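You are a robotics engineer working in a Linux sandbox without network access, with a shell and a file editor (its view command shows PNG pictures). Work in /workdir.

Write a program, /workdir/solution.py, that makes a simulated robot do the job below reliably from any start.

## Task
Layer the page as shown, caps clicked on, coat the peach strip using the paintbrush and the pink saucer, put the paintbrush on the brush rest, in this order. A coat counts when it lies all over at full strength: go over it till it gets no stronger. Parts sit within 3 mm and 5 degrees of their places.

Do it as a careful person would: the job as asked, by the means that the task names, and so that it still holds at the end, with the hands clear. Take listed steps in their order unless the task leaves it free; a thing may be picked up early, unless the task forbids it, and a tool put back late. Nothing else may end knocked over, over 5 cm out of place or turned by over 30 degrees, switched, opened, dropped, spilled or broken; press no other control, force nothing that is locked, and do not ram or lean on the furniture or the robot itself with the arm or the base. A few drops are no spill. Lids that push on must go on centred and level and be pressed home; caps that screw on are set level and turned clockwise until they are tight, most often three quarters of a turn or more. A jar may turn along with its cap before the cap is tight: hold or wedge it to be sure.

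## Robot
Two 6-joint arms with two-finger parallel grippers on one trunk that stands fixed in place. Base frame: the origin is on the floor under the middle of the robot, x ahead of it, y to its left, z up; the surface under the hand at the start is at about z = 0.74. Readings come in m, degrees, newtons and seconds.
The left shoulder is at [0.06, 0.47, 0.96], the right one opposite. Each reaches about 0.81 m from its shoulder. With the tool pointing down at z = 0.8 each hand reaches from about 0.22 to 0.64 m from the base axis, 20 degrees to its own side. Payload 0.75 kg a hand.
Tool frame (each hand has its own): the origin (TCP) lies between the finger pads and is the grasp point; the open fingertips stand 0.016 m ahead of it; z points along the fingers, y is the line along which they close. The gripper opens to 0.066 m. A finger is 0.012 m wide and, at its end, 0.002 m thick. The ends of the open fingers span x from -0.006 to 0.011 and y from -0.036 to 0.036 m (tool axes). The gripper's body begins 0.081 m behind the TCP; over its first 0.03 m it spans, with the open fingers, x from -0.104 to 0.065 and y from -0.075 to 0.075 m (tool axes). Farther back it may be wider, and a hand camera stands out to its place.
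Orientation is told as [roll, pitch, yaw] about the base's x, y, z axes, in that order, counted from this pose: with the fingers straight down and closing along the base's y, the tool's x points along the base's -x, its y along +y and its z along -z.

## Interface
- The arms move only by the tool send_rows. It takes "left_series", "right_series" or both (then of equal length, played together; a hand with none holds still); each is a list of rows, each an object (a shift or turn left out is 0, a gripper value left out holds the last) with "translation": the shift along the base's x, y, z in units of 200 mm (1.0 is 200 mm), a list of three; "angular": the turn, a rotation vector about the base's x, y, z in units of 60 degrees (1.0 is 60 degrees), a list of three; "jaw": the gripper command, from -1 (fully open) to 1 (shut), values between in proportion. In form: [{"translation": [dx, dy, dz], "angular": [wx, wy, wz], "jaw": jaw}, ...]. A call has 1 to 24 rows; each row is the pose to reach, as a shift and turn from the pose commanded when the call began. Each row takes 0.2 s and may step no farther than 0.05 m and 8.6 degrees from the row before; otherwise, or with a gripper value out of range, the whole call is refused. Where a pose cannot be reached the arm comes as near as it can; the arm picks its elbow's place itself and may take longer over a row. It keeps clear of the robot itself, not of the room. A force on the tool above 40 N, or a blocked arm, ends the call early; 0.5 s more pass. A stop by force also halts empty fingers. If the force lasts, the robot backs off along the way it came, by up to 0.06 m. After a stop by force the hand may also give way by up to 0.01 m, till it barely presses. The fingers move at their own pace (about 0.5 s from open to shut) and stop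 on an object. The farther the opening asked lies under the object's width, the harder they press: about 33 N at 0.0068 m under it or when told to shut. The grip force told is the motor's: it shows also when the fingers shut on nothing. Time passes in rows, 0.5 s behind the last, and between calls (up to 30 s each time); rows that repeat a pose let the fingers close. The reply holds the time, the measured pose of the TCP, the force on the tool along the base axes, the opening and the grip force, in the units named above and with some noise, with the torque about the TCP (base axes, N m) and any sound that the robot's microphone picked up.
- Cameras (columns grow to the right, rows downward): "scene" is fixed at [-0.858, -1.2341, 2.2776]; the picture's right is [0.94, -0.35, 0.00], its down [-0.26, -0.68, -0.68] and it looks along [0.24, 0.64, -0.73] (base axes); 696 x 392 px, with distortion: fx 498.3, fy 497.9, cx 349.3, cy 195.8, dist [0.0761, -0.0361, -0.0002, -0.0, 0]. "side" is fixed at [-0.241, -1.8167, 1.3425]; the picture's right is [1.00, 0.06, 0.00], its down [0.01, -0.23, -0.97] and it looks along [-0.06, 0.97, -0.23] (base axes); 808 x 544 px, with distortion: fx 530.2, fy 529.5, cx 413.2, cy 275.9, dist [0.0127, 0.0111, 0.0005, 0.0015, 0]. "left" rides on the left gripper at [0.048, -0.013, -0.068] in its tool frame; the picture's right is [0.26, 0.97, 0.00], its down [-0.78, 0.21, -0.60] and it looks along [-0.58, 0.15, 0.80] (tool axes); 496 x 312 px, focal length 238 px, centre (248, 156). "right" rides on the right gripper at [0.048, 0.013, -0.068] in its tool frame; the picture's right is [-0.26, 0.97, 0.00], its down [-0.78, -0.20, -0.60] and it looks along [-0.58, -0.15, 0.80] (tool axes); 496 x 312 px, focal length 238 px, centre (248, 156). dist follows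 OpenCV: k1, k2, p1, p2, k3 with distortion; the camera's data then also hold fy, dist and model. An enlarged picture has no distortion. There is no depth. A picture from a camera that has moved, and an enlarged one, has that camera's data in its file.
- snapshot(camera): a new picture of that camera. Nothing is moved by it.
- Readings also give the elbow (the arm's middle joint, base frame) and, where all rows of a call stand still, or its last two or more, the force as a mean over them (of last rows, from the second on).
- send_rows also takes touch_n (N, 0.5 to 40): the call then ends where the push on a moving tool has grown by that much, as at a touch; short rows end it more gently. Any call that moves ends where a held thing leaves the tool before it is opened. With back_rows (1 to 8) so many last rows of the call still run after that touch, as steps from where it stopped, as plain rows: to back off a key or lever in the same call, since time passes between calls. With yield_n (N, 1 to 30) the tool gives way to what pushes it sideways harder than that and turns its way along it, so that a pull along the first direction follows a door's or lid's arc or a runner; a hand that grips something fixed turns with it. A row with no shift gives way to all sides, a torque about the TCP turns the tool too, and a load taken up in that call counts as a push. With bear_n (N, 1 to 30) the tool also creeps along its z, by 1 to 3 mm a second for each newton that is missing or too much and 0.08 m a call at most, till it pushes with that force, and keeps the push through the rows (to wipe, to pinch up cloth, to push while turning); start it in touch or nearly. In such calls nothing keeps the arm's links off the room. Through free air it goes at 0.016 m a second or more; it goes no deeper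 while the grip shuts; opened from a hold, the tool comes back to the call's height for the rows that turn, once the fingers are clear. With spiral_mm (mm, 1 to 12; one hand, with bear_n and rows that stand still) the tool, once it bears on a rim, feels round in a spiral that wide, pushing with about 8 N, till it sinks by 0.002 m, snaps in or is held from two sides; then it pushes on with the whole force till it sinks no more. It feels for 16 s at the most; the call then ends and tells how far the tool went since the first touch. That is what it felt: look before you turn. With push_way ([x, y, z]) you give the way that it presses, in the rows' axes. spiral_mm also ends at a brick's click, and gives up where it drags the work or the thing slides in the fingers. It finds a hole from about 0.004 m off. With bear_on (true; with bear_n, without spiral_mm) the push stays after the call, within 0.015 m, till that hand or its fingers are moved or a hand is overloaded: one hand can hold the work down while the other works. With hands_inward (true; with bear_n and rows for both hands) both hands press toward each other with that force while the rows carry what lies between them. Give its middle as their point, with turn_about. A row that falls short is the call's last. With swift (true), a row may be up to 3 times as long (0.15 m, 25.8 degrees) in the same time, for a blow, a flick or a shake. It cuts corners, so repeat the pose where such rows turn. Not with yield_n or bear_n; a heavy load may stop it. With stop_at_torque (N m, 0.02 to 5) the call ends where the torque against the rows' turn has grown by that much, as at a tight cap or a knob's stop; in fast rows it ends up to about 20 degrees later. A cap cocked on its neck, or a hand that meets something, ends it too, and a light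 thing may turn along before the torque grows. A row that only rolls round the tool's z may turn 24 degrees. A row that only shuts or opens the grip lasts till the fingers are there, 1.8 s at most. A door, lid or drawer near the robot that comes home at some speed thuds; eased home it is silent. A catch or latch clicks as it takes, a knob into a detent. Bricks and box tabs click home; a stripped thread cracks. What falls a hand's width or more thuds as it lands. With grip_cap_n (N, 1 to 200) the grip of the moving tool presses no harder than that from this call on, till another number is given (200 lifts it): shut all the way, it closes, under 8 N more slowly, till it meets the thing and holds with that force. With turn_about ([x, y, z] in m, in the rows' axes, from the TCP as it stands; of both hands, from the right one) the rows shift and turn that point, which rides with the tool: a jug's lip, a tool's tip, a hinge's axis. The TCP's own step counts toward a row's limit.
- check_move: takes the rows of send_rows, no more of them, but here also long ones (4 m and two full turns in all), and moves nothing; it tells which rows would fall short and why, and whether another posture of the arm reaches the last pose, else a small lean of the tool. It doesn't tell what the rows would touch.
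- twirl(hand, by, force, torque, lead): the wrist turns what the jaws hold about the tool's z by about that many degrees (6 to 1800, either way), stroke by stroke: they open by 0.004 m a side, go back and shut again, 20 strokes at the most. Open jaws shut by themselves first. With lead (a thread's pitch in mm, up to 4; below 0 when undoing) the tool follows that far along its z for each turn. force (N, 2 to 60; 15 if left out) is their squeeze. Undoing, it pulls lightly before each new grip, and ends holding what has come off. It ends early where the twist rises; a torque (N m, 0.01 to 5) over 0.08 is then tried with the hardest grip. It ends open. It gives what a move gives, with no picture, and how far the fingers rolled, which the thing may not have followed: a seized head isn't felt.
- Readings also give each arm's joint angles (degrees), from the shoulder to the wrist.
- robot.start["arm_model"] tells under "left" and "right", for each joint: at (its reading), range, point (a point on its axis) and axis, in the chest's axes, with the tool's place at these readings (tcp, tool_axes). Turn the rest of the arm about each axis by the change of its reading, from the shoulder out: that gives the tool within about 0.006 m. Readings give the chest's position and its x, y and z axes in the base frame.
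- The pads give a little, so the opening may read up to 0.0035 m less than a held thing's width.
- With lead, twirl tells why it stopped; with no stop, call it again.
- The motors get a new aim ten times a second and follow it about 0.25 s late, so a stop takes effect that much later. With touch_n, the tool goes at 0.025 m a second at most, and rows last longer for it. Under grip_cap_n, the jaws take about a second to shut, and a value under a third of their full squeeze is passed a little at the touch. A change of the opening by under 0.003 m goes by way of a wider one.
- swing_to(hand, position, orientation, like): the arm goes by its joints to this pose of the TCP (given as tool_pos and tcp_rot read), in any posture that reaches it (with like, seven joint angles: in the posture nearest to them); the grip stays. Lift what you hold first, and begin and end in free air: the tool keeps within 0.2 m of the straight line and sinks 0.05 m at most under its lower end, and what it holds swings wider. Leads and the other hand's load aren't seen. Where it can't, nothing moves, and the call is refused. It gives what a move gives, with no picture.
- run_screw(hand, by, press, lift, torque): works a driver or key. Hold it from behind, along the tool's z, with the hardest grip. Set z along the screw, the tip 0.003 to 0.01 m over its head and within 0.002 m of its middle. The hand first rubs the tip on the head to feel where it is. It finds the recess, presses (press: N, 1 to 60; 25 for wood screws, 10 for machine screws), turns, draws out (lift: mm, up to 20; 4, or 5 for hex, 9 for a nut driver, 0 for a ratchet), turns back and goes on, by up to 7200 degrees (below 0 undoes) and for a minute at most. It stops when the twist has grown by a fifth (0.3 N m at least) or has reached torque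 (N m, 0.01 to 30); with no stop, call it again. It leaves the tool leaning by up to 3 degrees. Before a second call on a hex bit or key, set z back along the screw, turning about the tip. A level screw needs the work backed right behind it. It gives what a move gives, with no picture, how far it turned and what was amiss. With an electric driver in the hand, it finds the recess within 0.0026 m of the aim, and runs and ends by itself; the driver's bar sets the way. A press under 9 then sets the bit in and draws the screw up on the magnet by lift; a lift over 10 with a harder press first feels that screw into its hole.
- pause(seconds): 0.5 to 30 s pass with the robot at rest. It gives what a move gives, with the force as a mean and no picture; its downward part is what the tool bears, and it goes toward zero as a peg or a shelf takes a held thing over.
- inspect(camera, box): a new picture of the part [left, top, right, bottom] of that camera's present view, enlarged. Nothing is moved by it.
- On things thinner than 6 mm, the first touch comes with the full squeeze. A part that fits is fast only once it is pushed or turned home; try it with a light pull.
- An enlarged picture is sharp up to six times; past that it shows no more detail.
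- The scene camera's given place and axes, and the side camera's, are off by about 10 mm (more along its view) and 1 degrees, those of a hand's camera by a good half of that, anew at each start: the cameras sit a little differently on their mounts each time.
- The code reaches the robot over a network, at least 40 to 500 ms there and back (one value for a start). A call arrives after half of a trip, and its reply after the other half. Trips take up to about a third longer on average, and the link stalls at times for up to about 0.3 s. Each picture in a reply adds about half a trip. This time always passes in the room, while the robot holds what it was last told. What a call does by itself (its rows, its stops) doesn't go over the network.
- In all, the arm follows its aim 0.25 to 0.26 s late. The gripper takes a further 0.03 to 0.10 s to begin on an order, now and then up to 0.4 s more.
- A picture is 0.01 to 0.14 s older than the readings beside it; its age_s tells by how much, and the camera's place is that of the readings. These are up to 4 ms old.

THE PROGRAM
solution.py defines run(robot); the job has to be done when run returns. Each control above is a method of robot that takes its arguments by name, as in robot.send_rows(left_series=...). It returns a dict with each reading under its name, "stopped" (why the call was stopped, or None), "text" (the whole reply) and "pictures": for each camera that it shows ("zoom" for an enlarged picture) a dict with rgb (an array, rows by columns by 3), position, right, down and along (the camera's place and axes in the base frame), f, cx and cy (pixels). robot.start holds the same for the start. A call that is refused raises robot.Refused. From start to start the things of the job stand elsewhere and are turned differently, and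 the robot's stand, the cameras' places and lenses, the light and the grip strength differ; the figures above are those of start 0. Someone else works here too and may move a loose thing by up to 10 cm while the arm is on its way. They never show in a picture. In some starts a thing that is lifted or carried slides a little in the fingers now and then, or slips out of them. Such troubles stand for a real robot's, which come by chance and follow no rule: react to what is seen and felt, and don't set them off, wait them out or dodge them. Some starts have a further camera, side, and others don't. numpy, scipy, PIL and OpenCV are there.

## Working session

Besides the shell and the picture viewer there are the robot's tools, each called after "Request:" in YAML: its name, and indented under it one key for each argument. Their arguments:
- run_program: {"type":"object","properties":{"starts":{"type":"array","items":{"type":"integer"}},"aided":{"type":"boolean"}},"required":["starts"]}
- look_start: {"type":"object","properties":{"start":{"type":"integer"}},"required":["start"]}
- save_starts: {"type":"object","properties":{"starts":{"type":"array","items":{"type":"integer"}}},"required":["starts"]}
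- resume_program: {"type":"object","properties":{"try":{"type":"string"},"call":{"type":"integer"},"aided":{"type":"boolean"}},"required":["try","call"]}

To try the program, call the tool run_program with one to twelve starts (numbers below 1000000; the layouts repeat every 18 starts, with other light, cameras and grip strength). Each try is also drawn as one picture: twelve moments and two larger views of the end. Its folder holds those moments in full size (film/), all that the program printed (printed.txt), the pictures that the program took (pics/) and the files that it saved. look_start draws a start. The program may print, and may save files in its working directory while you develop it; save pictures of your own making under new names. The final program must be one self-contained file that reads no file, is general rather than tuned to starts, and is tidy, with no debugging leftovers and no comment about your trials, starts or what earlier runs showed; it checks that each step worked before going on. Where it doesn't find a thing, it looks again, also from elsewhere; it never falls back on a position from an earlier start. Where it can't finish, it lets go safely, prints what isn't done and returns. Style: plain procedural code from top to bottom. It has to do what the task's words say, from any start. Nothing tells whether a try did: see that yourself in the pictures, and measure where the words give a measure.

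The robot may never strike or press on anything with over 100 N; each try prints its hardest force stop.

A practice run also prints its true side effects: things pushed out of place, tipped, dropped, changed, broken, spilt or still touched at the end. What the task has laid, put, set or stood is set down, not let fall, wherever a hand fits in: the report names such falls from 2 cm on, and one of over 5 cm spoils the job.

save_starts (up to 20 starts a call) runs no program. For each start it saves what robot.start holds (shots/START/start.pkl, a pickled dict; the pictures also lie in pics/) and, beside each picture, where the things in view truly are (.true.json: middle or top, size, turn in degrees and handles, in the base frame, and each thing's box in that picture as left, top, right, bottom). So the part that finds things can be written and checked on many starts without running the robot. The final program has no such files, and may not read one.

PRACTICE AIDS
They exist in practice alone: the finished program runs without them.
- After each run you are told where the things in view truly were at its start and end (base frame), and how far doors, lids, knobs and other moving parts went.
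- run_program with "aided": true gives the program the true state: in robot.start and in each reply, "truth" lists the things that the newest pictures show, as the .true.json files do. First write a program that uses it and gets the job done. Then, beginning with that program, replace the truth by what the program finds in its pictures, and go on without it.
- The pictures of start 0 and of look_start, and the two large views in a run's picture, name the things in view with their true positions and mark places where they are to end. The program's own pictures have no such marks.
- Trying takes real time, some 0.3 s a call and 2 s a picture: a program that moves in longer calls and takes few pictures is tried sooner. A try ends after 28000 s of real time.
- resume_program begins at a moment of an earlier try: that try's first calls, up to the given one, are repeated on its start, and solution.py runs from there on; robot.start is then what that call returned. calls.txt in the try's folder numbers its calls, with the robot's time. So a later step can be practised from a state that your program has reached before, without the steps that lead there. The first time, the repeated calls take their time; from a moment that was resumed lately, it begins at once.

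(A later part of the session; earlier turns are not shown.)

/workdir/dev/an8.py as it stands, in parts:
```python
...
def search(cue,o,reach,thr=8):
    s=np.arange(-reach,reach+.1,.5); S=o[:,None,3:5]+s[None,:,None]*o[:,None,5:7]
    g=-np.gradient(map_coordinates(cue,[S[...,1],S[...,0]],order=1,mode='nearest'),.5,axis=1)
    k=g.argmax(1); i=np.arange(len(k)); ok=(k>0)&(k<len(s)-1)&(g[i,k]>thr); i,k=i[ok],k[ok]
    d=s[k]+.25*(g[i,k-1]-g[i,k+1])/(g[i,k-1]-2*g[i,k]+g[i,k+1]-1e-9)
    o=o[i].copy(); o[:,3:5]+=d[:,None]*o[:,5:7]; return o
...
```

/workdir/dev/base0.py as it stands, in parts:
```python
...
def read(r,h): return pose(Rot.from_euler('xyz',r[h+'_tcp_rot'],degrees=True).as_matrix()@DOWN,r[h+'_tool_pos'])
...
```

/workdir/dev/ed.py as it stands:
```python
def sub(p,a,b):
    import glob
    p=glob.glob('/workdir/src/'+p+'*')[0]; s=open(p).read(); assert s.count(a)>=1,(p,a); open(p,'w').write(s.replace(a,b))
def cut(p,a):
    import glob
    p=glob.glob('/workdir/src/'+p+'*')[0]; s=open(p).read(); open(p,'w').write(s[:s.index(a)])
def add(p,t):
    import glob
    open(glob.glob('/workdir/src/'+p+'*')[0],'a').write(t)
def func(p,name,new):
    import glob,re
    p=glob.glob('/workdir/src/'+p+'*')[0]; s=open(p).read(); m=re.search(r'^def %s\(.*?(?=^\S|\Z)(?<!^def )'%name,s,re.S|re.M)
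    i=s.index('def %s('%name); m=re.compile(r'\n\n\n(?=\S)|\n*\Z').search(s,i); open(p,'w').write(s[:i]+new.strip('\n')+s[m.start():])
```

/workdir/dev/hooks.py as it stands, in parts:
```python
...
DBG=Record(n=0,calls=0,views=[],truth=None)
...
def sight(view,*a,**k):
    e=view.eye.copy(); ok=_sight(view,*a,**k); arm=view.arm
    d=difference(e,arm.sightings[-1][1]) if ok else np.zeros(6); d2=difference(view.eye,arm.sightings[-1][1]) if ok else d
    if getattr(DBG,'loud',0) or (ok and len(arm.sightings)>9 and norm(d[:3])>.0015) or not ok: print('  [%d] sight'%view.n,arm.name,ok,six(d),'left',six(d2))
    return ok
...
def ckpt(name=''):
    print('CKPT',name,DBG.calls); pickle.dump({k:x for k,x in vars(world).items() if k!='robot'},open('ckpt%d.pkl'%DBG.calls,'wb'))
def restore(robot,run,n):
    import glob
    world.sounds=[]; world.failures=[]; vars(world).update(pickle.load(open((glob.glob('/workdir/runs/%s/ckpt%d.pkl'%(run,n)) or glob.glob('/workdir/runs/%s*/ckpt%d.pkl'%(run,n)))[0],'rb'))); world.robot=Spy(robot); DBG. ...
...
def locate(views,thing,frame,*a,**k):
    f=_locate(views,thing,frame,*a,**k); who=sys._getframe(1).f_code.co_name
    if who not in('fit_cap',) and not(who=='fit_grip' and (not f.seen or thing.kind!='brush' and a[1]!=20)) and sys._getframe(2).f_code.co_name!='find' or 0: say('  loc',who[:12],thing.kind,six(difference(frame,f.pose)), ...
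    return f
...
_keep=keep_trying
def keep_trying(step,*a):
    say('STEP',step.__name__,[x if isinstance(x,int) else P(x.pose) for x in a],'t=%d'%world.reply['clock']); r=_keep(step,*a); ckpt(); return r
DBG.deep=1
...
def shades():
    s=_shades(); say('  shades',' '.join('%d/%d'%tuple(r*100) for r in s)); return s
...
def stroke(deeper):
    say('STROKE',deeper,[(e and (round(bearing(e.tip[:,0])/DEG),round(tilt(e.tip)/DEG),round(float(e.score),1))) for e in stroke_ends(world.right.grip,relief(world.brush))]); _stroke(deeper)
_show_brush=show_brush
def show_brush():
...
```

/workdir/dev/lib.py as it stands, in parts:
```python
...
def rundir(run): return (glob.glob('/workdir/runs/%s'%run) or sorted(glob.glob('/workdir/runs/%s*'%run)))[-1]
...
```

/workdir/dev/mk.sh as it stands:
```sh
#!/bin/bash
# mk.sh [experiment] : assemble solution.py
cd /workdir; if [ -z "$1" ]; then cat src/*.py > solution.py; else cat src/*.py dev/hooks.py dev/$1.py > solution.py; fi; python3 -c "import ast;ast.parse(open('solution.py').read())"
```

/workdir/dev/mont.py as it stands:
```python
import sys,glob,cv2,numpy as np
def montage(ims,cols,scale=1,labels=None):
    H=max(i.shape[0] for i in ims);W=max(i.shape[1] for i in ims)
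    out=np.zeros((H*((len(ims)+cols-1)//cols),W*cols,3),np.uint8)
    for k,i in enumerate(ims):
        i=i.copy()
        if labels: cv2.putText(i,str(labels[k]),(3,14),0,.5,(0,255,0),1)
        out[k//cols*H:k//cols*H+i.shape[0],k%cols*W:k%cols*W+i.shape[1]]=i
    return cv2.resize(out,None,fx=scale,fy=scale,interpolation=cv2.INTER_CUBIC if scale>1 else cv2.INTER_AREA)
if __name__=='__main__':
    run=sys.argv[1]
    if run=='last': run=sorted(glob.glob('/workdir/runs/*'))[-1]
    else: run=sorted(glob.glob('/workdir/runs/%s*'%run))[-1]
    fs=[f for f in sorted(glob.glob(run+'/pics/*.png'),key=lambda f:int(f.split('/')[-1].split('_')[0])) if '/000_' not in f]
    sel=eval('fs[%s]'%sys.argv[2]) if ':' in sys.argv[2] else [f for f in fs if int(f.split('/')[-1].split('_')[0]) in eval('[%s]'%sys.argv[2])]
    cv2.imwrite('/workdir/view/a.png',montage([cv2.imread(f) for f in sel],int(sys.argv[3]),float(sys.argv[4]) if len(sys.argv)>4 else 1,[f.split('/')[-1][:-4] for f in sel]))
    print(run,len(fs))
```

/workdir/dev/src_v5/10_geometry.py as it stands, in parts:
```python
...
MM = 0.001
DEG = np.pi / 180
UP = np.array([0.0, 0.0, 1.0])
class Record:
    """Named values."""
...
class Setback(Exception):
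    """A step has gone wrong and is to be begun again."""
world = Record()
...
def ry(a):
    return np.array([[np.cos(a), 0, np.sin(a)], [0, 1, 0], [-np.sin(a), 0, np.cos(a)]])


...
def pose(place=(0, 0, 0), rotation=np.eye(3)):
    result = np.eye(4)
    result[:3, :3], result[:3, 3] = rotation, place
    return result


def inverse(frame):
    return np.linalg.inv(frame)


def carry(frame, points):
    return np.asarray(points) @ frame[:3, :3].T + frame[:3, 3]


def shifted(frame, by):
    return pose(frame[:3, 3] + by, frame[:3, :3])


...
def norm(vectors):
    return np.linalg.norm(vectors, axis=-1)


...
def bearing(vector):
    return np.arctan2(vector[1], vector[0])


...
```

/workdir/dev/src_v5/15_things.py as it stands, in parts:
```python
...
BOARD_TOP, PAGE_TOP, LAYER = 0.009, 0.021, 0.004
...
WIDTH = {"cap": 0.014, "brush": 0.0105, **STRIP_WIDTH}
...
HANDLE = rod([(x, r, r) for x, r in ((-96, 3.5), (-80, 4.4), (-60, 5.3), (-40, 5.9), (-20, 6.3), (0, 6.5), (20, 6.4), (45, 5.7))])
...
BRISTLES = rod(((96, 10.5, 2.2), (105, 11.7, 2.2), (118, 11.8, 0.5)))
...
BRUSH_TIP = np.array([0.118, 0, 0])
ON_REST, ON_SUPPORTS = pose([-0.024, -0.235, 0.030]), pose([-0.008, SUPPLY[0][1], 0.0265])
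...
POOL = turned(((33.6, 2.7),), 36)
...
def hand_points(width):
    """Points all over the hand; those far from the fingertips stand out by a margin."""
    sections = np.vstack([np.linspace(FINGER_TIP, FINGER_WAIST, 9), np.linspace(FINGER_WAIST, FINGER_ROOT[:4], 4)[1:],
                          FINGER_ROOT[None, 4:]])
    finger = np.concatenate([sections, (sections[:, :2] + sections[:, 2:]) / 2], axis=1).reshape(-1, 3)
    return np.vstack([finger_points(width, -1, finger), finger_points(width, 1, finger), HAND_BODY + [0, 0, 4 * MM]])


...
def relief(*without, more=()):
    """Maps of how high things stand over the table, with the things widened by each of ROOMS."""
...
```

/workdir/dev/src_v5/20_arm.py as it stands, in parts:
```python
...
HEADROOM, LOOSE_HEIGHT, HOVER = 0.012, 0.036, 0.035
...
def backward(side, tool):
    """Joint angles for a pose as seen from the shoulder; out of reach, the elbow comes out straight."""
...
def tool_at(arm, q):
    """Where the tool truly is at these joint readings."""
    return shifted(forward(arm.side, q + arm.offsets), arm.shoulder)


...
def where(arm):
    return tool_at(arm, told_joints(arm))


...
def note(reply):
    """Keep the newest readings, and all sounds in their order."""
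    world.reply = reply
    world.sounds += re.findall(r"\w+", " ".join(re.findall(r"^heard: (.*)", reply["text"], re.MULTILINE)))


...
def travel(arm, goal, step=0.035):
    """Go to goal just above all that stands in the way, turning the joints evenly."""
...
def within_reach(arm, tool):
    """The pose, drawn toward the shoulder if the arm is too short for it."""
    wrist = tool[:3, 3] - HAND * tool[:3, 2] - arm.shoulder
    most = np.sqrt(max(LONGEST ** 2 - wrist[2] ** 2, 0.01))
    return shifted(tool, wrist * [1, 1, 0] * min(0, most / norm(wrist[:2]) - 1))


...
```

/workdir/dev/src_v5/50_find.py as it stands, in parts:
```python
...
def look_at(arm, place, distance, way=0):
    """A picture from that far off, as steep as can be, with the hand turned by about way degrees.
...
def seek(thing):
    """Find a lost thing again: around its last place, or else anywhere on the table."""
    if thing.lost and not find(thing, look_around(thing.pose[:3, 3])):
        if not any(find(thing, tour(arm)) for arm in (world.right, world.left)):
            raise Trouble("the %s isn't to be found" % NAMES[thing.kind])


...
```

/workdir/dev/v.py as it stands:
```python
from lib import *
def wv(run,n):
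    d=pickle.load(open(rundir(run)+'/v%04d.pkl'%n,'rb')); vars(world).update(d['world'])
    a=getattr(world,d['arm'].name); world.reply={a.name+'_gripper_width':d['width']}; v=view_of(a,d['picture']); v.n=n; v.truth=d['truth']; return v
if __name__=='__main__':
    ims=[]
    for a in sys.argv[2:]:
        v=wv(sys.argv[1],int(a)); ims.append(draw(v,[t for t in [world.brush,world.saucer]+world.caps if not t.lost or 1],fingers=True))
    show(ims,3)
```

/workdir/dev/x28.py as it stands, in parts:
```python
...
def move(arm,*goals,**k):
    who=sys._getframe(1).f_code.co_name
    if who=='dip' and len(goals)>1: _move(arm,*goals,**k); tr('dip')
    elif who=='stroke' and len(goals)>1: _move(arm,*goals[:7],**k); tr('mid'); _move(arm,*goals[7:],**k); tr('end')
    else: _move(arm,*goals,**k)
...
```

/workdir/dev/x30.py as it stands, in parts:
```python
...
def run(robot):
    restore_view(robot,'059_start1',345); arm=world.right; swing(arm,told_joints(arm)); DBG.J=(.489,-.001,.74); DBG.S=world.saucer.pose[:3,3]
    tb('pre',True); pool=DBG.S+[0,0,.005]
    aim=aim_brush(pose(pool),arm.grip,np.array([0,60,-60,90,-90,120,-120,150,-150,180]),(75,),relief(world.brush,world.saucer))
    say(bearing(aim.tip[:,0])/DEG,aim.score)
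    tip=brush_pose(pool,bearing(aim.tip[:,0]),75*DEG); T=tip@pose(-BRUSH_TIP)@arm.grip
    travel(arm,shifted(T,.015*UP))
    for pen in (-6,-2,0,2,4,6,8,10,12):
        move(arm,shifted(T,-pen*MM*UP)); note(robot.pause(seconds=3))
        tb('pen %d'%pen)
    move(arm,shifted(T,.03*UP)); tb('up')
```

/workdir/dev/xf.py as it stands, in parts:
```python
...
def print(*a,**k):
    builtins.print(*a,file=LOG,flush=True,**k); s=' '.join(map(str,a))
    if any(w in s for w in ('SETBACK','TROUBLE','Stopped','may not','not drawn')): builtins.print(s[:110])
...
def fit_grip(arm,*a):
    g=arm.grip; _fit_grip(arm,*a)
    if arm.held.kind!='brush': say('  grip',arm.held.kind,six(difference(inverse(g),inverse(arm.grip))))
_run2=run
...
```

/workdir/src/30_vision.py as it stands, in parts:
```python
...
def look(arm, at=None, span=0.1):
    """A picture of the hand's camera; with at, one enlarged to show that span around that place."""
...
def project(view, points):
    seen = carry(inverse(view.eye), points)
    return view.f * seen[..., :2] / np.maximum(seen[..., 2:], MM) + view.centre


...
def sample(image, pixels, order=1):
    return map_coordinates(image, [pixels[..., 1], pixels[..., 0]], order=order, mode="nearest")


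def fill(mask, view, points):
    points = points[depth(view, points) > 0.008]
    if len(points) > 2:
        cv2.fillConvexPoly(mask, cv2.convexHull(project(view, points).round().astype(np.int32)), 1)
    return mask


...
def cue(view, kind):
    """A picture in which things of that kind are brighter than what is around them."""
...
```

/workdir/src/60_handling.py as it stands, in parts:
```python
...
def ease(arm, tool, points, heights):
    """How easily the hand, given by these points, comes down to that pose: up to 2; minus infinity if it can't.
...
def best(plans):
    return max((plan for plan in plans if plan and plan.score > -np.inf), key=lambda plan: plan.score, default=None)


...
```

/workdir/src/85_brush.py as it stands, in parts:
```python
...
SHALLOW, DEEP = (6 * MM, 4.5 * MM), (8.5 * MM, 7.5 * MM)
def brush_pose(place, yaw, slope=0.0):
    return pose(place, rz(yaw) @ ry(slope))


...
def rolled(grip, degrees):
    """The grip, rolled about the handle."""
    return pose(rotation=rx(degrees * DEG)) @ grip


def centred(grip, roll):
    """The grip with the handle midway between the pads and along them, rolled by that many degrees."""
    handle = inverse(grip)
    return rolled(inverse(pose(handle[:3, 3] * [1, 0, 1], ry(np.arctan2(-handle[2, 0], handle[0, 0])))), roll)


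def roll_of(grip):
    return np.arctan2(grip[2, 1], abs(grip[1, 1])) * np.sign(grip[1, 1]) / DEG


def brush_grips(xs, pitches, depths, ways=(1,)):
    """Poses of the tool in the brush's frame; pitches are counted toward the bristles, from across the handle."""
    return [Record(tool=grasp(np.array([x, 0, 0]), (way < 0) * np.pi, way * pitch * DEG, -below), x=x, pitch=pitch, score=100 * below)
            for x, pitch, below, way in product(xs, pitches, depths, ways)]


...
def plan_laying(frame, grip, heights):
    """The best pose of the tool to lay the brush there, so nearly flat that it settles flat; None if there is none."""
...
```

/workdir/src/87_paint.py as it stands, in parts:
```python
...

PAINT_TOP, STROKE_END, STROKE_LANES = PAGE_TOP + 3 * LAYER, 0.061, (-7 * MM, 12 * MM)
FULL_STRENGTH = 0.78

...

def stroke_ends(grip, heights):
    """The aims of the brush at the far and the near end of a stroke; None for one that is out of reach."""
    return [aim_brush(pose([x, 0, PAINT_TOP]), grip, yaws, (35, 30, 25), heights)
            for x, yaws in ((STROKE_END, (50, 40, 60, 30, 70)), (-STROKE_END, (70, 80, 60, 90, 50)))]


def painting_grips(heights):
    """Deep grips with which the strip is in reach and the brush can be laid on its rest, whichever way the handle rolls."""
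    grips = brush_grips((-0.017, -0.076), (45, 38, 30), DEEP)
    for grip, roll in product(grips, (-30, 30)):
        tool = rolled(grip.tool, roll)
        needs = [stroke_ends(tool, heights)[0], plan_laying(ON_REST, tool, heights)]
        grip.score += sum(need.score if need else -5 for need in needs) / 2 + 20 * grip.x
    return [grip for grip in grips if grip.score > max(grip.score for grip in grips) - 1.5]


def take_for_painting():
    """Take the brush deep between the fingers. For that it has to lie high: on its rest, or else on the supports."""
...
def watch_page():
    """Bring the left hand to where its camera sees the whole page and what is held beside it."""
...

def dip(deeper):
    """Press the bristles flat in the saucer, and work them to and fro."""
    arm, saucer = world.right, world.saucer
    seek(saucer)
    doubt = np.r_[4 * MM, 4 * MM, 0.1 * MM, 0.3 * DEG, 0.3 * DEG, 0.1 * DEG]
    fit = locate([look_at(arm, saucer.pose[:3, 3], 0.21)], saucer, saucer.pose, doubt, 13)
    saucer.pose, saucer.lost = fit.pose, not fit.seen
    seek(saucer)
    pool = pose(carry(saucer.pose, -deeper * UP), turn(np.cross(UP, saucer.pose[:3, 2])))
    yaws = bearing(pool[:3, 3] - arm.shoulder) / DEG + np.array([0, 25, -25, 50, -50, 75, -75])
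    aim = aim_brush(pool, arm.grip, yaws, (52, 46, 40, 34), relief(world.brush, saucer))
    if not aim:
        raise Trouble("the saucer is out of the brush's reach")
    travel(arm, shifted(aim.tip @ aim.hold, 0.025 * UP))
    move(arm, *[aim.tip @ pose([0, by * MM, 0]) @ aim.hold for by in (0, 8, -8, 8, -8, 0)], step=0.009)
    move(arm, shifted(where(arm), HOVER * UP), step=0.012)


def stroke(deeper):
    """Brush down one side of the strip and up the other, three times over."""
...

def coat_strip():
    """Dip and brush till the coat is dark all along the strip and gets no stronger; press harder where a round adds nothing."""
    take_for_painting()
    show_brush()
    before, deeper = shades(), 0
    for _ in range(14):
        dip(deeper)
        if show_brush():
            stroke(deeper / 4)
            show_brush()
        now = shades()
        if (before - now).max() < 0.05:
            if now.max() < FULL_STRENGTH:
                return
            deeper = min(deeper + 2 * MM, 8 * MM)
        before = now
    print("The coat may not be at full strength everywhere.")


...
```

View /workdir/view/a.png

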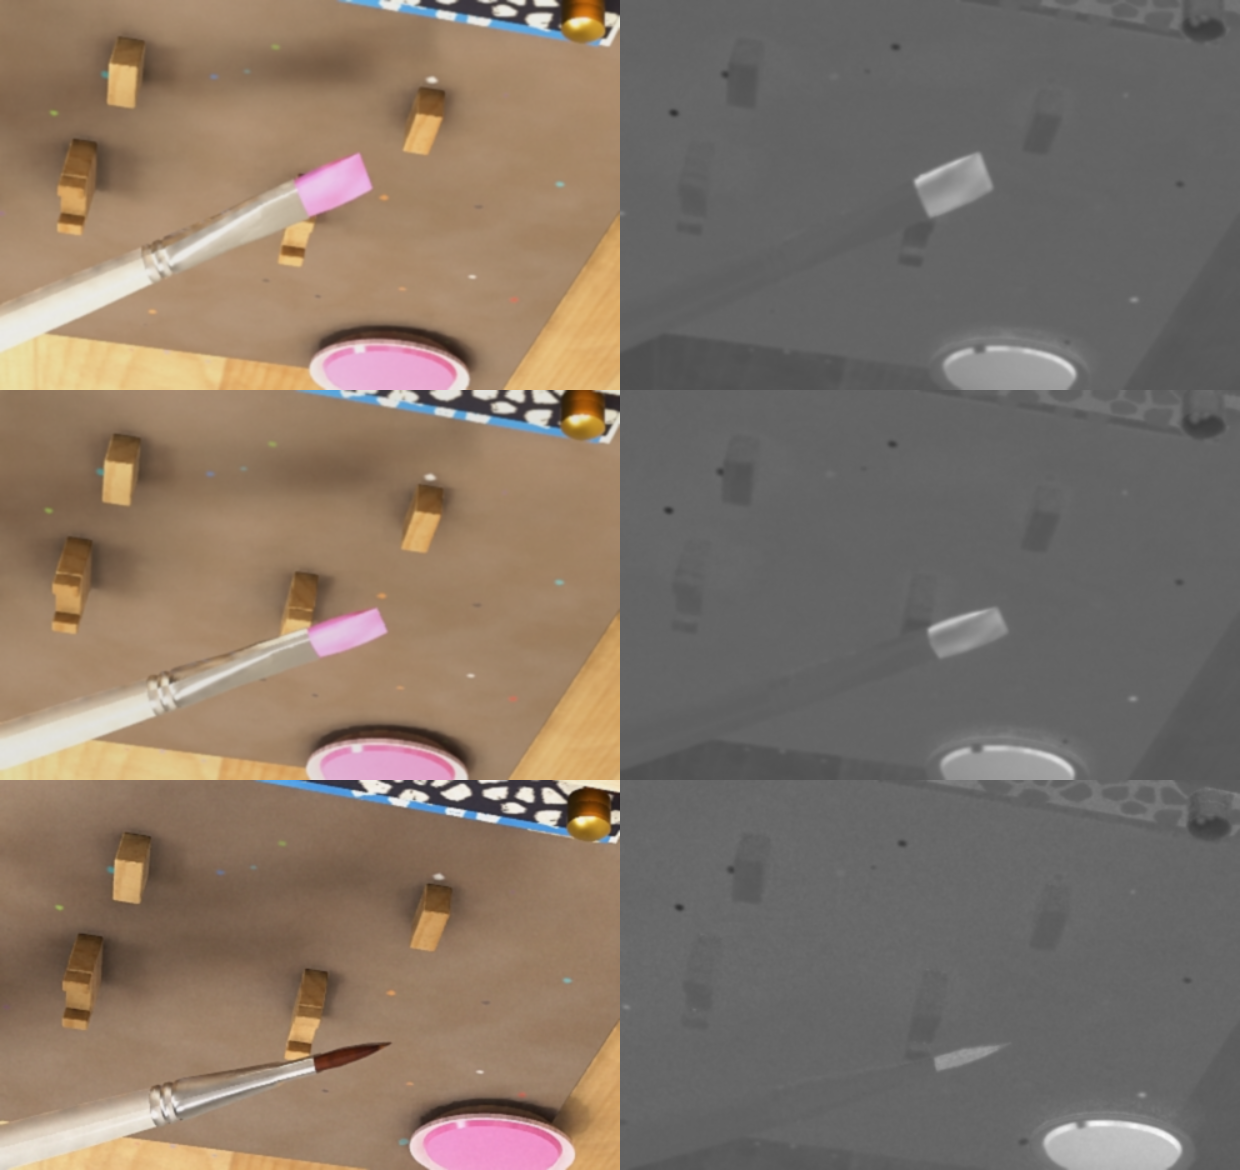

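```bash
cd /workdir/dev; cp -r ../src src_v6; cat > e70.py <<'E'
from ed import *
sub('87','''PAINT_TOP, STROKE_END, STROKE_LANES = PAGE_TOP + 3 * LAYER, 0.061, (-7 * MM, 12 * MM)
FULL_STRENGTH = 0.78''','''PAINT_TOP, STROKE_END, STROKE_LANES = PAGE_TOP + 3 * LAYER, 0.061, (-7 * MM, 12 * MM)
FULL_STRENGTH = 0.74''')
func('87','aim_brush','''
def aim_brush(place, sink, grip, yaws, slopes, heights):
    """The best pose of the brush's tip, that far past the place, with the tool's pose as seen from the tip."""
    aims, hold = [], pose(-BRUSH_TIP) @ grip
    points = np.vstack([hand_points(WIDTH["brush"]), carry(inverse(grip), HANDLE)])
    for yaw, slope in product(yaws, slopes):
        tip = brush_pose(place - sink * np.sin(slope * DEG) * UP, yaw * DEG, slope * DEG)
        score = ease(world.right, tip @ hold, points, heights) - abs(yaw - yaws[0]) / 150 - abs(slope - slopes[0]) / 25
        aims.append(Record(score=score, tip=tip, hold=hold))
    return best(aims)
''')
func('87','stroke_ends','''
def stroke_ends(grip, heights):
    """The aims of the brush at the far and the near end of a stroke; None for one that is out of reach."""
    return [aim_brush([x, 0, PAINT_TOP], 0.011, grip, yaws, (35, 30, 25, 21), heights)
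            for x, yaws in ((STROKE_END, (50, 40, 60, 30, 70)), (-STROKE_END, (70, 80, 60, 90, 50)))]
''')
func('87','painting_grips','''
def painting_grips(heights):
    """Deep grips with which the strip is in reach and the brush can be laid on its rest, however the handle gives way."""
    grips = brush_grips((-0.017, -0.076), (50, 45, 38, 30), DEEP)
    for grip, roll in product(grips, (-30, 0, 30)):
        tool = rolled(grip.tool @ pose(rotation=ry(-4 * DEG)), roll)
        needs = [stroke_ends(tool, heights)[0], plan_laying(ON_REST, tool, heights)]
        grip.score += sum(need.score if need else -5 for need in needs) / 3 + 7 * grip.x
    return [grip for grip in grips if grip.score > max(grip.score for grip in grips) - 1.5]
''')
func('87','show_brush','''
def rough_grip(view, grip):
    """The grip, slid along the handle and turned between the pads till bristles and handle match the view best."""
    tool, axis = where(world.right), np.outer([40, 50, 70, 80, 90, 98, 102, 106, 110, 125], [MM, 0, 0])

    def match(tried):
        pixels = project(view, carry(tool @ inverse(tried), axis))
        bristles = sample(cue(view, "bristles"), pixels).clip(max=np.median(cue(view, "bristles")[::8, ::8]) + 40)
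        return bristles[5:9].mean() - bristles[[4, 9]].mean() + 0.1 * sample(cue(view, "handle"), pixels[:4]).mean()

    return max((shifted(grip, [x * MM, 0, 0]) @ pose(rotation=ry(by * DEG))
                for x, by in product(range(-20, 21, 2), np.arange(-15, 15.1, 0.5))), key=match)


def show_brush():
    """Let the left camera find how the brush sits in the fingers. Returns whether there is paint on the bristles.

    The handle has six sides, and under load it rolls till two of them lie against the pads.
    """
    arm = world.right
    unrolled = centred(arm.grip, 0)
    travel(arm, within_reach(arm, brush_pose([0.03, -0.11, 0.06], 20 * DEG, 25 * DEG) @ pose(-BRUSH_TIP) @ unrolled))
    watch_page()
    sight(look(world.left))
    view = look(world.left, carry(where(arm) @ inverse(arm.grip), [0.1, 0, 0]), 0.2)
    unrolled = rough_grip(view, unrolled)
    fit_grip(arm, view, [rolled(unrolled, roll) for roll in (0, -30, 30)], inverse(unrolled) @ pose([unrolled[0, 3], 0, 0]),
             np.array([2 * MM, 1.2 * MM, 1.5 * MM, 3 * DEG, 2 * DEG, 0.7 * DEG]))
    inside = fill(np.zeros(view.fingers.shape, np.uint8), view, carry(world.brush.pose, BRISTLES)) > 0
    arm.grip = centred(arm.grip, 30 * np.clip(round(roll_of(arm.grip) / 30), -1, 1))
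    return np.sum(cue(view, "paint")[inside] > 30) > 0.25 * inside.sum()
''')
func('87','dip','''
def dip(deeper):
    """Stand the bristles in the paint, and let them soak."""
    arm, saucer = world.right, world.saucer
    seek(saucer)
    doubt = np.r_[4 * MM, 4 * MM, 0.1 * MM, 0.3 * DEG, 0.3 * DEG, 0.1 * DEG]
    fit = locate([look_at(arm, saucer.pose[:3, 3], 0.21)], saucer, saucer.pose, doubt, 13)
    saucer.pose, saucer.lost = fit.pose, not fit.seen
    seek(saucer)
    pool = carry(saucer.pose, POOL).mean(0)
    yaws = bearing(pool - arm.shoulder) / DEG + np.r_[0:181:20, -20:-180:-20]
    aim = aim_brush(pool, deeper, arm.grip, yaws, (78, 74, 70), relief(world.brush, saucer))
    if not aim:
        raise Setback("the saucer is out of the brush's reach")
    travel(arm, shifted(aim.tip @ aim.hold, 0.02 * UP))
    move(arm, aim.tip @ aim.hold, step=0.006)
    note(world.robot.pause(seconds=3))
    move(arm, shifted(where(arm), HOVER * UP), step=0.012)
''')
func('87','coat_strip','''
def coat_strip():
    """Dip and brush till the coat is dark all along the strip and two more rounds leave it no stronger."""
    take_for_painting()
    show_brush()
    before, idle = shades(), 0
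    for _ in range(14):
        dip(min(idle, 3) * 2 * MM)
        if show_brush():
            stroke(min(idle, 3) * 0.7 * MM)
            show_brush()
        now = shades()
        before, idle = now, idle + 1 if (before - now).max() < 0.04 else 0
        if idle >= 2 and now.max() < FULL_STRENGTH:
            return
    print("The coat may not be at full strength everywhere.")
''')
E
python3 e70.py; cat > t45.py <<'E'
from v import *
import lib,re
A=pickle.load(open('truth18.pkl','rb'))
g=brush_grips((-.017,),(38,),DEEP)[0].tool; print('pitch',np.arcsin(g[0,2])/DEG, np.arcsin((g@pose(rotation=ry(-4*DEG)))[0,2])/DEG)
for r in sys.argv[1:]:
    J=A[int(r.split('start')[1])%18][1]; E=[]
    L=open(rundir(r)+'/log.txt').read().split('\n')
    for i,l in enumerate(L):
        m=re.match(r'\[(\d+)\] SHOWN',l)
        if not m: continue
        v=wv(r,int(m[1])); T={t['name']:t for t in v.truth}; arm=world.right
        if 'paintbrush bristles' not in T: continue
        un=centred(arm.grip,0); want=brush_pose([0.03, -0.11, 0.06], 20 * DEG, 25 * DEG) @ pose(-BRUSH_TIP) @ un
        d=pickle.load(open(rundir(r)+'/v%04d.pkl'%int(m[1]),'rb'))
        W=tool_at(arm,backward(arm.side,shifted(arm.command,-arm.base))-np.array([0,-.6*.5-.85*.9,-.45,0,-.15,0])*DEG); W=within_reach(arm,want); lib.where=lambda a:W
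        t0=time.time(); u=rough_grip(v,un); t1=time.time()-t0
        try: fit_grip(arm,v,[rolled(u,roll) for roll in (0,-30,30)],inverse(u)@pose([u[0,3],0,0]),np.array([2*MM,1.2*MM,1.5*MM,3*DEG,2*DEG,.7*DEG]))
        except Setback: print('FAIL',end=' ')
        p=np.array(T['paintbrush bristles']['pivot'])-J
        e=lambda g:((carry(W@inverse(g),[.096,0,0])-p)*1e3).round().astype(int)
        print(r[4:],m[1],'prior',e(un),'rough',e(u),'fit',e(arm.grip),'roll %.0f'%roll_of(arm.grip),re.search(r'roll \S+',L[i+1])[0] if 'roll' in L[i+1] else '','%.2f'%t1)
E
python3 t45.py 059_start1 059_start3 059_start10 | awk 'NR<16 || NR%3==0' | head -60
```

```text
pitch 38.0 42.0
start1 343 prior [-1 -2 -4] rough [ 0 -2 -2] fit [ 0 -1 -1] roll 3 roll -1 0.12
start1 353 prior [ -5  -3 -13] rough [ 0 -1 -2] fit [-1 -1  0] roll 1 roll -3 0.12
start1 363 prior [ -8  -4 -22] rough [-2 -2 -3] fit [ 0 -1  0] roll -5 roll -11 0.15
start1 373 prior [ -2  -3 -16] rough [-2 -3 -2] fit [-2 -3 -1] roll -31 roll -20 0.13
start1 383 prior [ -4  -2 -21] rough [ 1  0 -1] fit [-2 -1  0] roll -30 roll -23 0.12
start1 393 prior [ -4  -3 -23] rough [ 0 -2 -1] fit [-2 -2  0] roll -30 roll -28 0.13
start1 404 prior [ -4  -1 -22] rough [-1  0 -1] fit [-2  0  0] roll -30 roll -28 0.13
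start1 414 prior [ -5  -3 -20] rough [ 0 -1 -1] fit [-1 -1  1] roll -30 roll -28 0.17
start1 424 prior [ -6  -2 -24] rough [ 0  0 -1] fit [0 0 0] roll -29 roll -28 0.13
start1 434 prior [ -5  -3 -23] rough [ 1 -1 -1] fit [ 1 -1 -1] roll -29 roll -28 0.12
start1 444 prior [ -5  -2 -24] rough [ 1  0 -1] fit [-2  0  0] roll -29 roll -28 0.12
start1 454 prior [ -8  -1 -24] rough [1 2 1] fit [-2  2  1] roll -29 roll -28 0.12
start1 475 prior [-24   0 -38] rough [-15   3 -19] fit [-3  2  2] roll -20 roll -28 0.13
start1 519 prior [-2 -2 -1] rough [ 0 -1  3] fit [0 0 0] roll 4 roll -3 0.12
start1 549 prior [ 16   5 -14] rough [3 0 2] fit [1 0 2] roll -30 roll -12 0.12
start1 579 prior [ 20   5 -13] rough [5 0 0] fit [0 1 0] roll -8 roll -15 0.13
start1 609 prior [ 18   5 -13] rough [4 0 1] fit [2 0 1] roll -30 roll -17 0.11
start1 639 prior [ 18   5 -11] rough [ 3 -1  0] fit [2 0 1] roll -28 roll -19 0.12
start3 744 prior [-1 -5 -6] rough [ 1 -4 -3] fit [ 0 -5 -3] roll -31 roll -28 0.12
start3 776 prior [ -8  -3 -14] rough [1 0 1] fit [0 2 1] roll -29 roll -28 0.13
start3 809 prior [-10  -5 -26] rough [ 1 -1 -1] fit [1 0 0] roll -25 roll -28 0.12
start10 406 prior [ 0  0 -3] rough [-1  0  0] fit [ 0 -1  0] roll -31 roll -31 0.13
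start10 436 prior [ -6  -4 -15] rough [ 0 -2  0] fit [-2 -1  1] roll -31 roll -29 0.12
start10 481 prior [ -8  -5 -21] rough [-2 -3 -2] fit [-1 -2 -1] roll -29 roll -31 0.12
start10 524 prior [ 4 -1 -3] rough [ 0 -2 -2] fit [-1  2  2] roll 7 roll 0 0.12
start10 554 prior [ -5  -3 -14] rough [ 0 -1  2] fit [0 0 1] roll -32 roll -29 0.12
start10 598 prior [-3 -1  0] rough [-3 -1  0] fit [-1  0  1] roll -30 roll -30 0.12
start10 644 prior [ -4  -1 -12] rough [-3  0  0] fit [-1  0  1] roll -30 roll -30 0.13
start10 689 prior [ 5 -2 -3] rough [ 3 -3  2] fit [0 0 1] roll 8 roll -0 0.12
start10 719 prior [-4 -1 -8] rough [ 0  0 -1] fit [-1  0  0] roll -30 roll -29 0.15
start10 762 prior [-2 -1 -1] rough [ 0  0 -1] fit [-1  1  2] roll -25 roll -30 0.13
```

```bash
cd /workdir/dev; python3 - <<'E'
from ed import *
sub('87','ry(-4 * DEG)','ry(4 * DEG)')
E
cat > xrx.py <<'E'
# resume from whichever checkpoint matches
def find_ckpt(robot):
    import glob
    for d in sorted(glob.glob('/workdir/runs/*_start*'),reverse=True):
        if d.split('/')[-1]<'059': break
        fs=sorted(glob.glob(d+'/ckpt*.pkl'),key=lambda f:int(f.split('ckpt')[1][:-4]))
        for i,f in enumerate(fs):
            w=pickle.load(open(f,'rb'))
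            if abs(w['reply']['clock']-robot.start['clock'])<.11 and norm(np.array(w['reply']['right_tool_pos'])-robot.start['right_tool_pos'])<.002 and norm(np.array(w['reply']['left_tool_pos'])-robot.start['left_tool_pos'])<.002:
                return d.split('/')[-1],int(f.split('ckpt')[1][:-4]),w.get('done',i+1)
    raise RuntimeError('no ckpt')
_keep3=keep_trying; DBG.skip=0; DBG.only=99
def keep_trying(step,*a):
    if DBG.skip>0: DBG.skip-=1; return
    if DBG.only<=0: raise SystemExit
    DBG.only-=1
    return _keep3(step,*a)
def set_up(robot):
    r,n,done=find_ckpt(robot); builtins.print('from',r,n,done); restore(robot.r,r,n); world.done=DBG.skip=done
    J=pickle.load(open('/workdir/dev/truth18.pkl','rb'))[int(r.split('start')[1])%18][1]; DBG.J=J; DBG.tr=tr
    if hasattr(DBG,'fix'): DBG.fix()
def run(robot): _run2(robot)
E
python3 - <<'E'
s=open('hooks.py').read()
s=s.replace("r=_keep(step,*a); ckpt(); return r","r=_keep(step,*a); world.done=getattr(world,'done',0)+1; ckpt(); return r")
open('hooks.py','w').write(s)
E
cat xf.py xrx.py > xr.py; ./mk.sh xr; sed -i 's/^def tr(/def tr(/' xf.py; python3 -c "
import pickle,sys; sys.path.insert(0,'.'); import lib; A=pickle.load(open('truth18.pkl','rb')); print(A[1][1])"
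```

```text
[0.49 0.   0.74]
```

Request:
resume_program:
  try: "059_start1"
  call: 332
  aided: true

```text
start 1: the program crashed; ended at 489 s after 0 calls; force stops 0; side effects: none; picture: runs/063_start1/film.png
truly, at the start (base frame, m): blue strip middle [0.49, 0.225, 0.763], turned -90.0 degrees; blue strip middle [0.49, -0.15, 0.763], turned -90.0 degrees; black strip middle [0.49, 0.305, 0.763], turned -90.0 degrees; black strip middle [0.49, 0.375, 0.763], turned -90.0 degrees; peach strip middle [0.49, 0.138, 0.763], turned -90.0 degrees; post cap middle [0.586, -0.211, 0.755], turned -135.0 degrees; post cap middle [0.389, -0.484, 0.746], turned 69.0 degrees; post cap middle [0.322, -0.239, 0.746], turned -135.0 degrees; post cap middle [0.589, -0.256, 0.755], turned -31.0 degrees; post cap middle [0.333, -0.177, 0.747], turned -97.0 degrees; paintbrush middle [0.467, -0.235, 0.77], turned 0.0 degrees; pink saucer middle [0.575, -0.388, 0.755], turned -132.0 degrees; brush rest top [0.465, -0.235, 0.765], turned 90.0 degrees; journal with brass posts middle [0.49, 0.0, 0.765], turned -90.0 degrees; brown work board middle [0.49, 0.0, 0.755], turned -90.0 degrees; paintbrush bristles middle [0.572, -0.235, 0.771], turned to 0.1 degrees (shut -45.0, open 45.0)
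truly, at the end (base frame, m): blue strip middle [0.488, 0.039, 0.763], turned -90.0 degrees; blue strip middle [0.489, -0.041, 0.763], turned -90.0 degrees; black strip middle [0.488, 0.039, 0.767], turned -90.0 degrees; black strip middle [0.488, -0.041, 0.767], turned -90.0 degrees; peach strip middle [0.488, -0.002, 0.771], turned -90.0 degrees; post cap middle [0.403, -0.041, 0.776], turned -140.0 degrees; post cap middle [0.575, -0.001, 0.78], turned -89.0 degrees; post cap middle [0.403, 0.039, 0.776], turned 109.0 degrees; post cap middle [0.403, -0.001, 0.78], turned -163.0 degrees; paintbrush middle [0.467, -0.235, 0.77], turned 0.0 degrees; pink saucer middle [0.575, -0.388, 0.755], turned -132.0 degrees; brush rest top [0.465, -0.235, 0.765], turned 90.0 degrees; journal with brass posts middle [0.489, -0.001, 0.765], turned -90.0 degrees; brown work board middle [0.49, 0.0, 0.755], turned -90.0 degrees; paintbrush bristles middle [0.571, -0.235, 0.772], turned to 0.1 degrees (shut -45.0, open 45.0)
truly, parts that move: paintbrush bristles turns from -45 (shut) to 45 (open) degrees: 0.1 at the start, 0.1 to 0.1 on the way, 0.1 at the end
Traceback (most recent call last):
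  File "solution.py", line 1884, in run
    def run(robot): _run2(robot)
                    ~~~~~^^^^^^^
  File "solution.py", line 1821, in run
    def run(robot): _run(Spy(robot))
                    ~~~~^^^^^^^^^^^^
  File "solution.py", line 1717, in run
    set_up(robot)
    ~~~~~~^^^^^^^
  File "solution.py", line 1881, in set_up
    r,n,done=find_ckpt(robot); builtins.print('from',r,n,done); restore(robot.r,r,n); world.done=DBG.skip=done
             ~~~~~~~~~^^^^^^^
  File "solution.py", line 1873, in find_ckpt
    raise RuntimeError('no ckpt')
RuntimeError: no ckpt
```

```bash
cd /workdir/dev; sed -i "s/robot.start\['clock'\])<.11/robot.start['clock'])<12/" xrx.py; cat xf.py xrx.py > xr.py; ./mk.sh xr; python3 -c "
import pickle,sys; sys.path.insert(0,'.'); import lib; w=pickle.load(open('../runs/059_start1/ckpt332.pkl','rb')); print(w['reply']['clock'],w['reply']['right_tool_pos'])"; sed -n 330,334p ../runs/059_start1/calls.txt | cut -c1-150
```

```text
488.0 [0.3069, -0.4492, 0.9803]
330 488.1 s snapshot
331 488.4 s inspect
332 488.5 s inspect
333 493.2 s send_rows
334 497.5 s send_rows
```

Request:
resume_program:
  try: "059_start1"
  call: 332
  aided: true

```text
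start 1: the program ran to its end; ended at 830 s after 149 calls; force stops 0; side effects: none; picture: runs/064_start1/film.png
truly, at the start (base frame, m): blue strip middle [0.49, 0.225, 0.763], turned -90.0 degrees; blue strip middle [0.49, -0.15, 0.763], turned -90.0 degrees; black strip middle [0.49, 0.305, 0.763], turned -90.0 degrees; black strip middle [0.49, 0.375, 0.763], turned -90.0 degrees; peach strip middle [0.49, 0.138, 0.763], turned -90.0 degrees; post cap middle [0.586, -0.211, 0.755], turned -135.0 degrees; post cap middle [0.389, -0.484, 0.746], turned 69.0 degrees; post cap middle [0.322, -0.239, 0.746], turned -135.0 degrees; post cap middle [0.589, -0.256, 0.755], turned -31.0 degrees; post cap middle [0.333, -0.177, 0.747], turned -97.0 degrees; paintbrush middle [0.467, -0.235, 0.77], turned 0.0 degrees; pink saucer middle [0.575, -0.388, 0.755], turned -132.0 degrees; brush rest top [0.465, -0.235, 0.765], turned 90.0 degrees; journal with brass posts middle [0.49, 0.0, 0.765], turned -90.0 degrees; brown work board middle [0.49, 0.0, 0.755], turned -90.0 degrees; paintbrush bristles middle [0.572, -0.235, 0.771], turned to 0.1 degrees (shut -45.0, open 45.0)
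truly, at the end (base frame, m): blue strip middle [0.488, 0.039, 0.763], turned -90.0 degrees; blue strip middle [0.489, -0.041, 0.763], turned -90.0 degrees; black strip middle [0.488, 0.039, 0.767], turned -90.0 degrees; black strip middle [0.489, -0.041, 0.767], turned -90.0 degrees; peach strip middle [0.489, -0.001, 0.771], turned -90.0 degrees; post cap middle [0.403, -0.041, 0.776], turned -140.0 degrees; post cap middle [0.575, -0.041, 0.776], turned -174.0 degrees; post cap middle [0.575, 0.039, 0.776], turned 132.0 degrees; post cap middle [0.575, -0.001, 0.78], turned -89.0 degrees; post cap middle [0.403, 0.039, 0.776], turned 109.0 degrees; post cap middle [0.403, -0.001, 0.78], turned -163.0 degrees; paintbrush middle [0.465, -0.233, 0.771], turned 0.0 degrees; pink saucer middle [0.575, -0.388, 0.755], turned -132.0 degrees; brush rest top [0.465, -0.235, 0.765], turned 90.0 degrees; paintbrush bristles middle [0.569, -0.234, 0.772], turned to 0.1 degrees (shut -45.0, open 45.0)
truly, parts that move: paintbrush bristles turns from -45 (shut) to 45 (open) degrees: 0.1 at the start, -15.8 to 0.1 on the way, 0.1 at the end
from 059_start1 332 11
```

```bash
cd /workdir; grep -v "sight\|settle\|loc dip" runs/064_start1/log.txt | cut -c1-150
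```

```text
[332] STEP check_page [] t=488
CKPT  335
[335] STEP coat_strip [] t=488
[335] TAKE right brush [ -22 -234   30] tilt 0 yaw 0 pitch 44 w 0.03 score 5.59
[338]   loc see_before_g brush [ 0.6 -1.1  0.6 -0.1 -0.1 -0.1] 74 0.77 True
[341]   held 0.0109 [ 0.6 -1.1 -0.1  0.1 -0.1  0. ]
[345] SHOWN loaded False grip [-20   0   9] pitch 44.0 roll 0 w 0.0109
[346] T shown pivot [   9 -114   74] bend 0.1 slope 24 pitch 43.8 roll -1 err [0.4 1.  0.2]
[347]   shades 105/101 109/104 114/104 107/106 105/102 104/99
[356] SHOWN loaded True grip [-20   0   9] pitch 43.9 roll 0 w 0.0105
[357] T shown pivot [  11 -114   70] bend 0.1 slope 25 pitch 44.0 roll -2 err [0.4 1.2 0.5]
[357] STROKE 0.0 [(50, 35, 2.0), (70, 35, 2.0)]
[366] SHOWN loaded True grip [-19   4   6] pitch 39.2 roll -30 w 0.0086
[367] T shown pivot [  16 -114   78] bend 0.1 slope 21 pitch 39.6 roll -32 err [ 1.3 -0.4 -0.7]
[368]   shades 105/101 109/104 114/104 107/105 104/99 101/94
[377] SHOWN loaded True grip [-20   4   6] pitch 39.2 roll -30 w 0.0086
[378] T shown pivot [  11 -116   70] bend 0.1 slope 25 pitch 39.5 roll -31 err [0.2 0.4 0.2]
[378] STROKE 0.0 [(50, 35, 2.0), (70, 35, 2.0)]
[387] SHOWN loaded True grip [-20   3   6] pitch 38.7 roll -30 w 0.0086
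[388] T shown pivot [  11 -115   70] bend 0.1 slope 25 pitch 39.0 roll -31 err [ 0.6  0.2 -0.6]
[389]   shades 101/93 98/59 100/79 95/75 94/56 95/60
[398] SHOWN loaded True grip [-19   3   6] pitch 38.7 roll -30 w 0.0086
[399] T shown pivot [  11 -115   69] bend 0.1 slope 25 pitch 39.0 roll -31 err [ 0.4  0.  -0.6]
[399] STROKE 0.0 [(50, 35, 2.0), (70, 35, 2.0)]
[408] SHOWN loaded True grip [-20   4   6] pitch 37.4 roll -30 w 0.0086
[409] T shown pivot [  12 -115   71] bend 0.1 slope 24 pitch 37.5 roll -30 err [ 0.3 -0.7 -0.2]
[410]   shades 67/91 63/59 65/56 59/56 63/56 66/60
[419] SHOWN loaded True grip [-20   3   6] pitch 37.7 roll -30 w 0.0086
[420] T shown pivot [  11 -115   69] bend 0.1 slope 26 pitch 38.0 roll -30 err [ 0.3  0.9 -0.8]
[420] STROKE 0.0 [(50, 35, 2.0), (70, 35, 2.0)]
[429] SHOWN loaded True grip [-20   3   6] pitch 36.4 roll -30 w 0.0086
[430] T shown pivot [  13 -117   70] bend 0.1 slope 24 pitch 36.6 roll -30 err [ 0.2 -1.  -1.1]
[431]   shades 67/62 63/56 65/56 59/56 63/56 66/60
[440] SHOWN loaded True grip [-20   3   5] pitch 36.8 roll -30 w 0.0086
[441] T shown pivot [   9 -114   68] bend 0.1 slope 26 pitch 37.2 roll -30 err [ 0.2 -0.1 -1.7]
[441] STROKE 0.0 [(50, 35, 2.0), (70, 35, 2.0)]
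[450] SHOWN loaded True grip [-20   3   6] pitch 35.9 roll -30 w 0.0086
[451] T shown pivot [  12 -117   70] bend 0.1 slope 24 pitch 36.2 roll -30 err [-0.2  0.  -1.2]
[452]   shades 67/61 63/56 65/56 59/56 62/55 66/60
[461] SHOWN loaded True grip [-23   4   6] pitch 35.9 roll -30 w 0.0086
[462] T shown pivot [  12 -116   68] bend 0.1 slope 25 pitch 36.2 roll -29 err [-1.9 -0.7  0.4]
[462] STROKE 0.0007 [(50, 35, 2.0), (70, 35, 2.0)]
[471] SHOWN loaded True grip [-20   3   6] pitch 35.7 roll -30 w 0.0086
[472] T shown pivot [   7 -117   70] bend 0.1 slope 25 pitch 36.2 roll -30 err [ 0.1  0.5 -1.2]
[473]   shades 67/61 63/56 65/56 59/56 62/55 65/60
CKPT  473
[473] STEP rest_brush [] t=808
  [475] let go [ -45.2 -232.2   38.2] F [0.0, -0.2, 0.8] None w 0.0086 33.2
[480]   loc see_brush brush [-0.2  1.6 -0.1 -0.4 -1.6  0.1] 118 0.88 True
CKPT  480
[480] STEP withdraw [] t=825
CKPT  481
```

View /workdir/runs/064_start1/film.png

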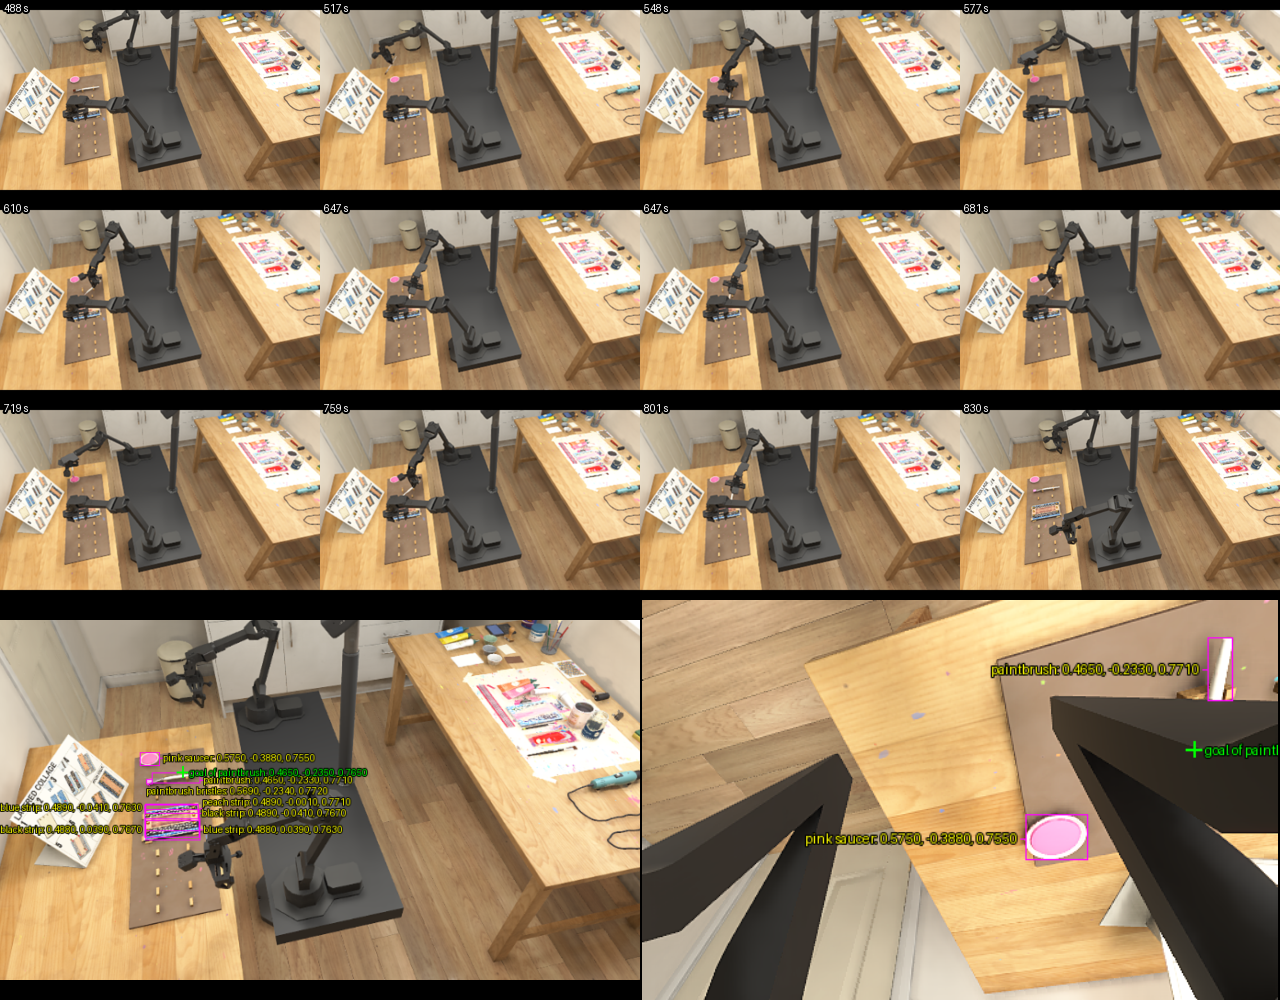

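```bash
cd /workdir/dev; cat t33.py; python3 t33.py 064 347 389 410 431 473
```

```text
from v import *
ims=[]
for a in sys.argv[1:]:
    r,n=a.split(':'); v=wv(r,int(n))
    top,_=from_above(v,np.arange(-.11,.11,.0004),np.arange(-.04,.04,.0004),PAINT_TOP)
    im=np.ascontiguousarray(top.transpose(1,0,2)[::-1,:,::-1]).clip(0,255).astype(np.uint8); cv2.putText(im,a,(3,14),0,.5,(0,255,255),1); ims.append(im)
show(ims,2)Traceback (most recent call last):
  File "/workdir/dev/t33.py", line 4, in <module>
    r,n=a.split(':'); v=wv(r,int(n))
    ^^^
ValueError: not enough values to unpack (expected 2, got 1)
```

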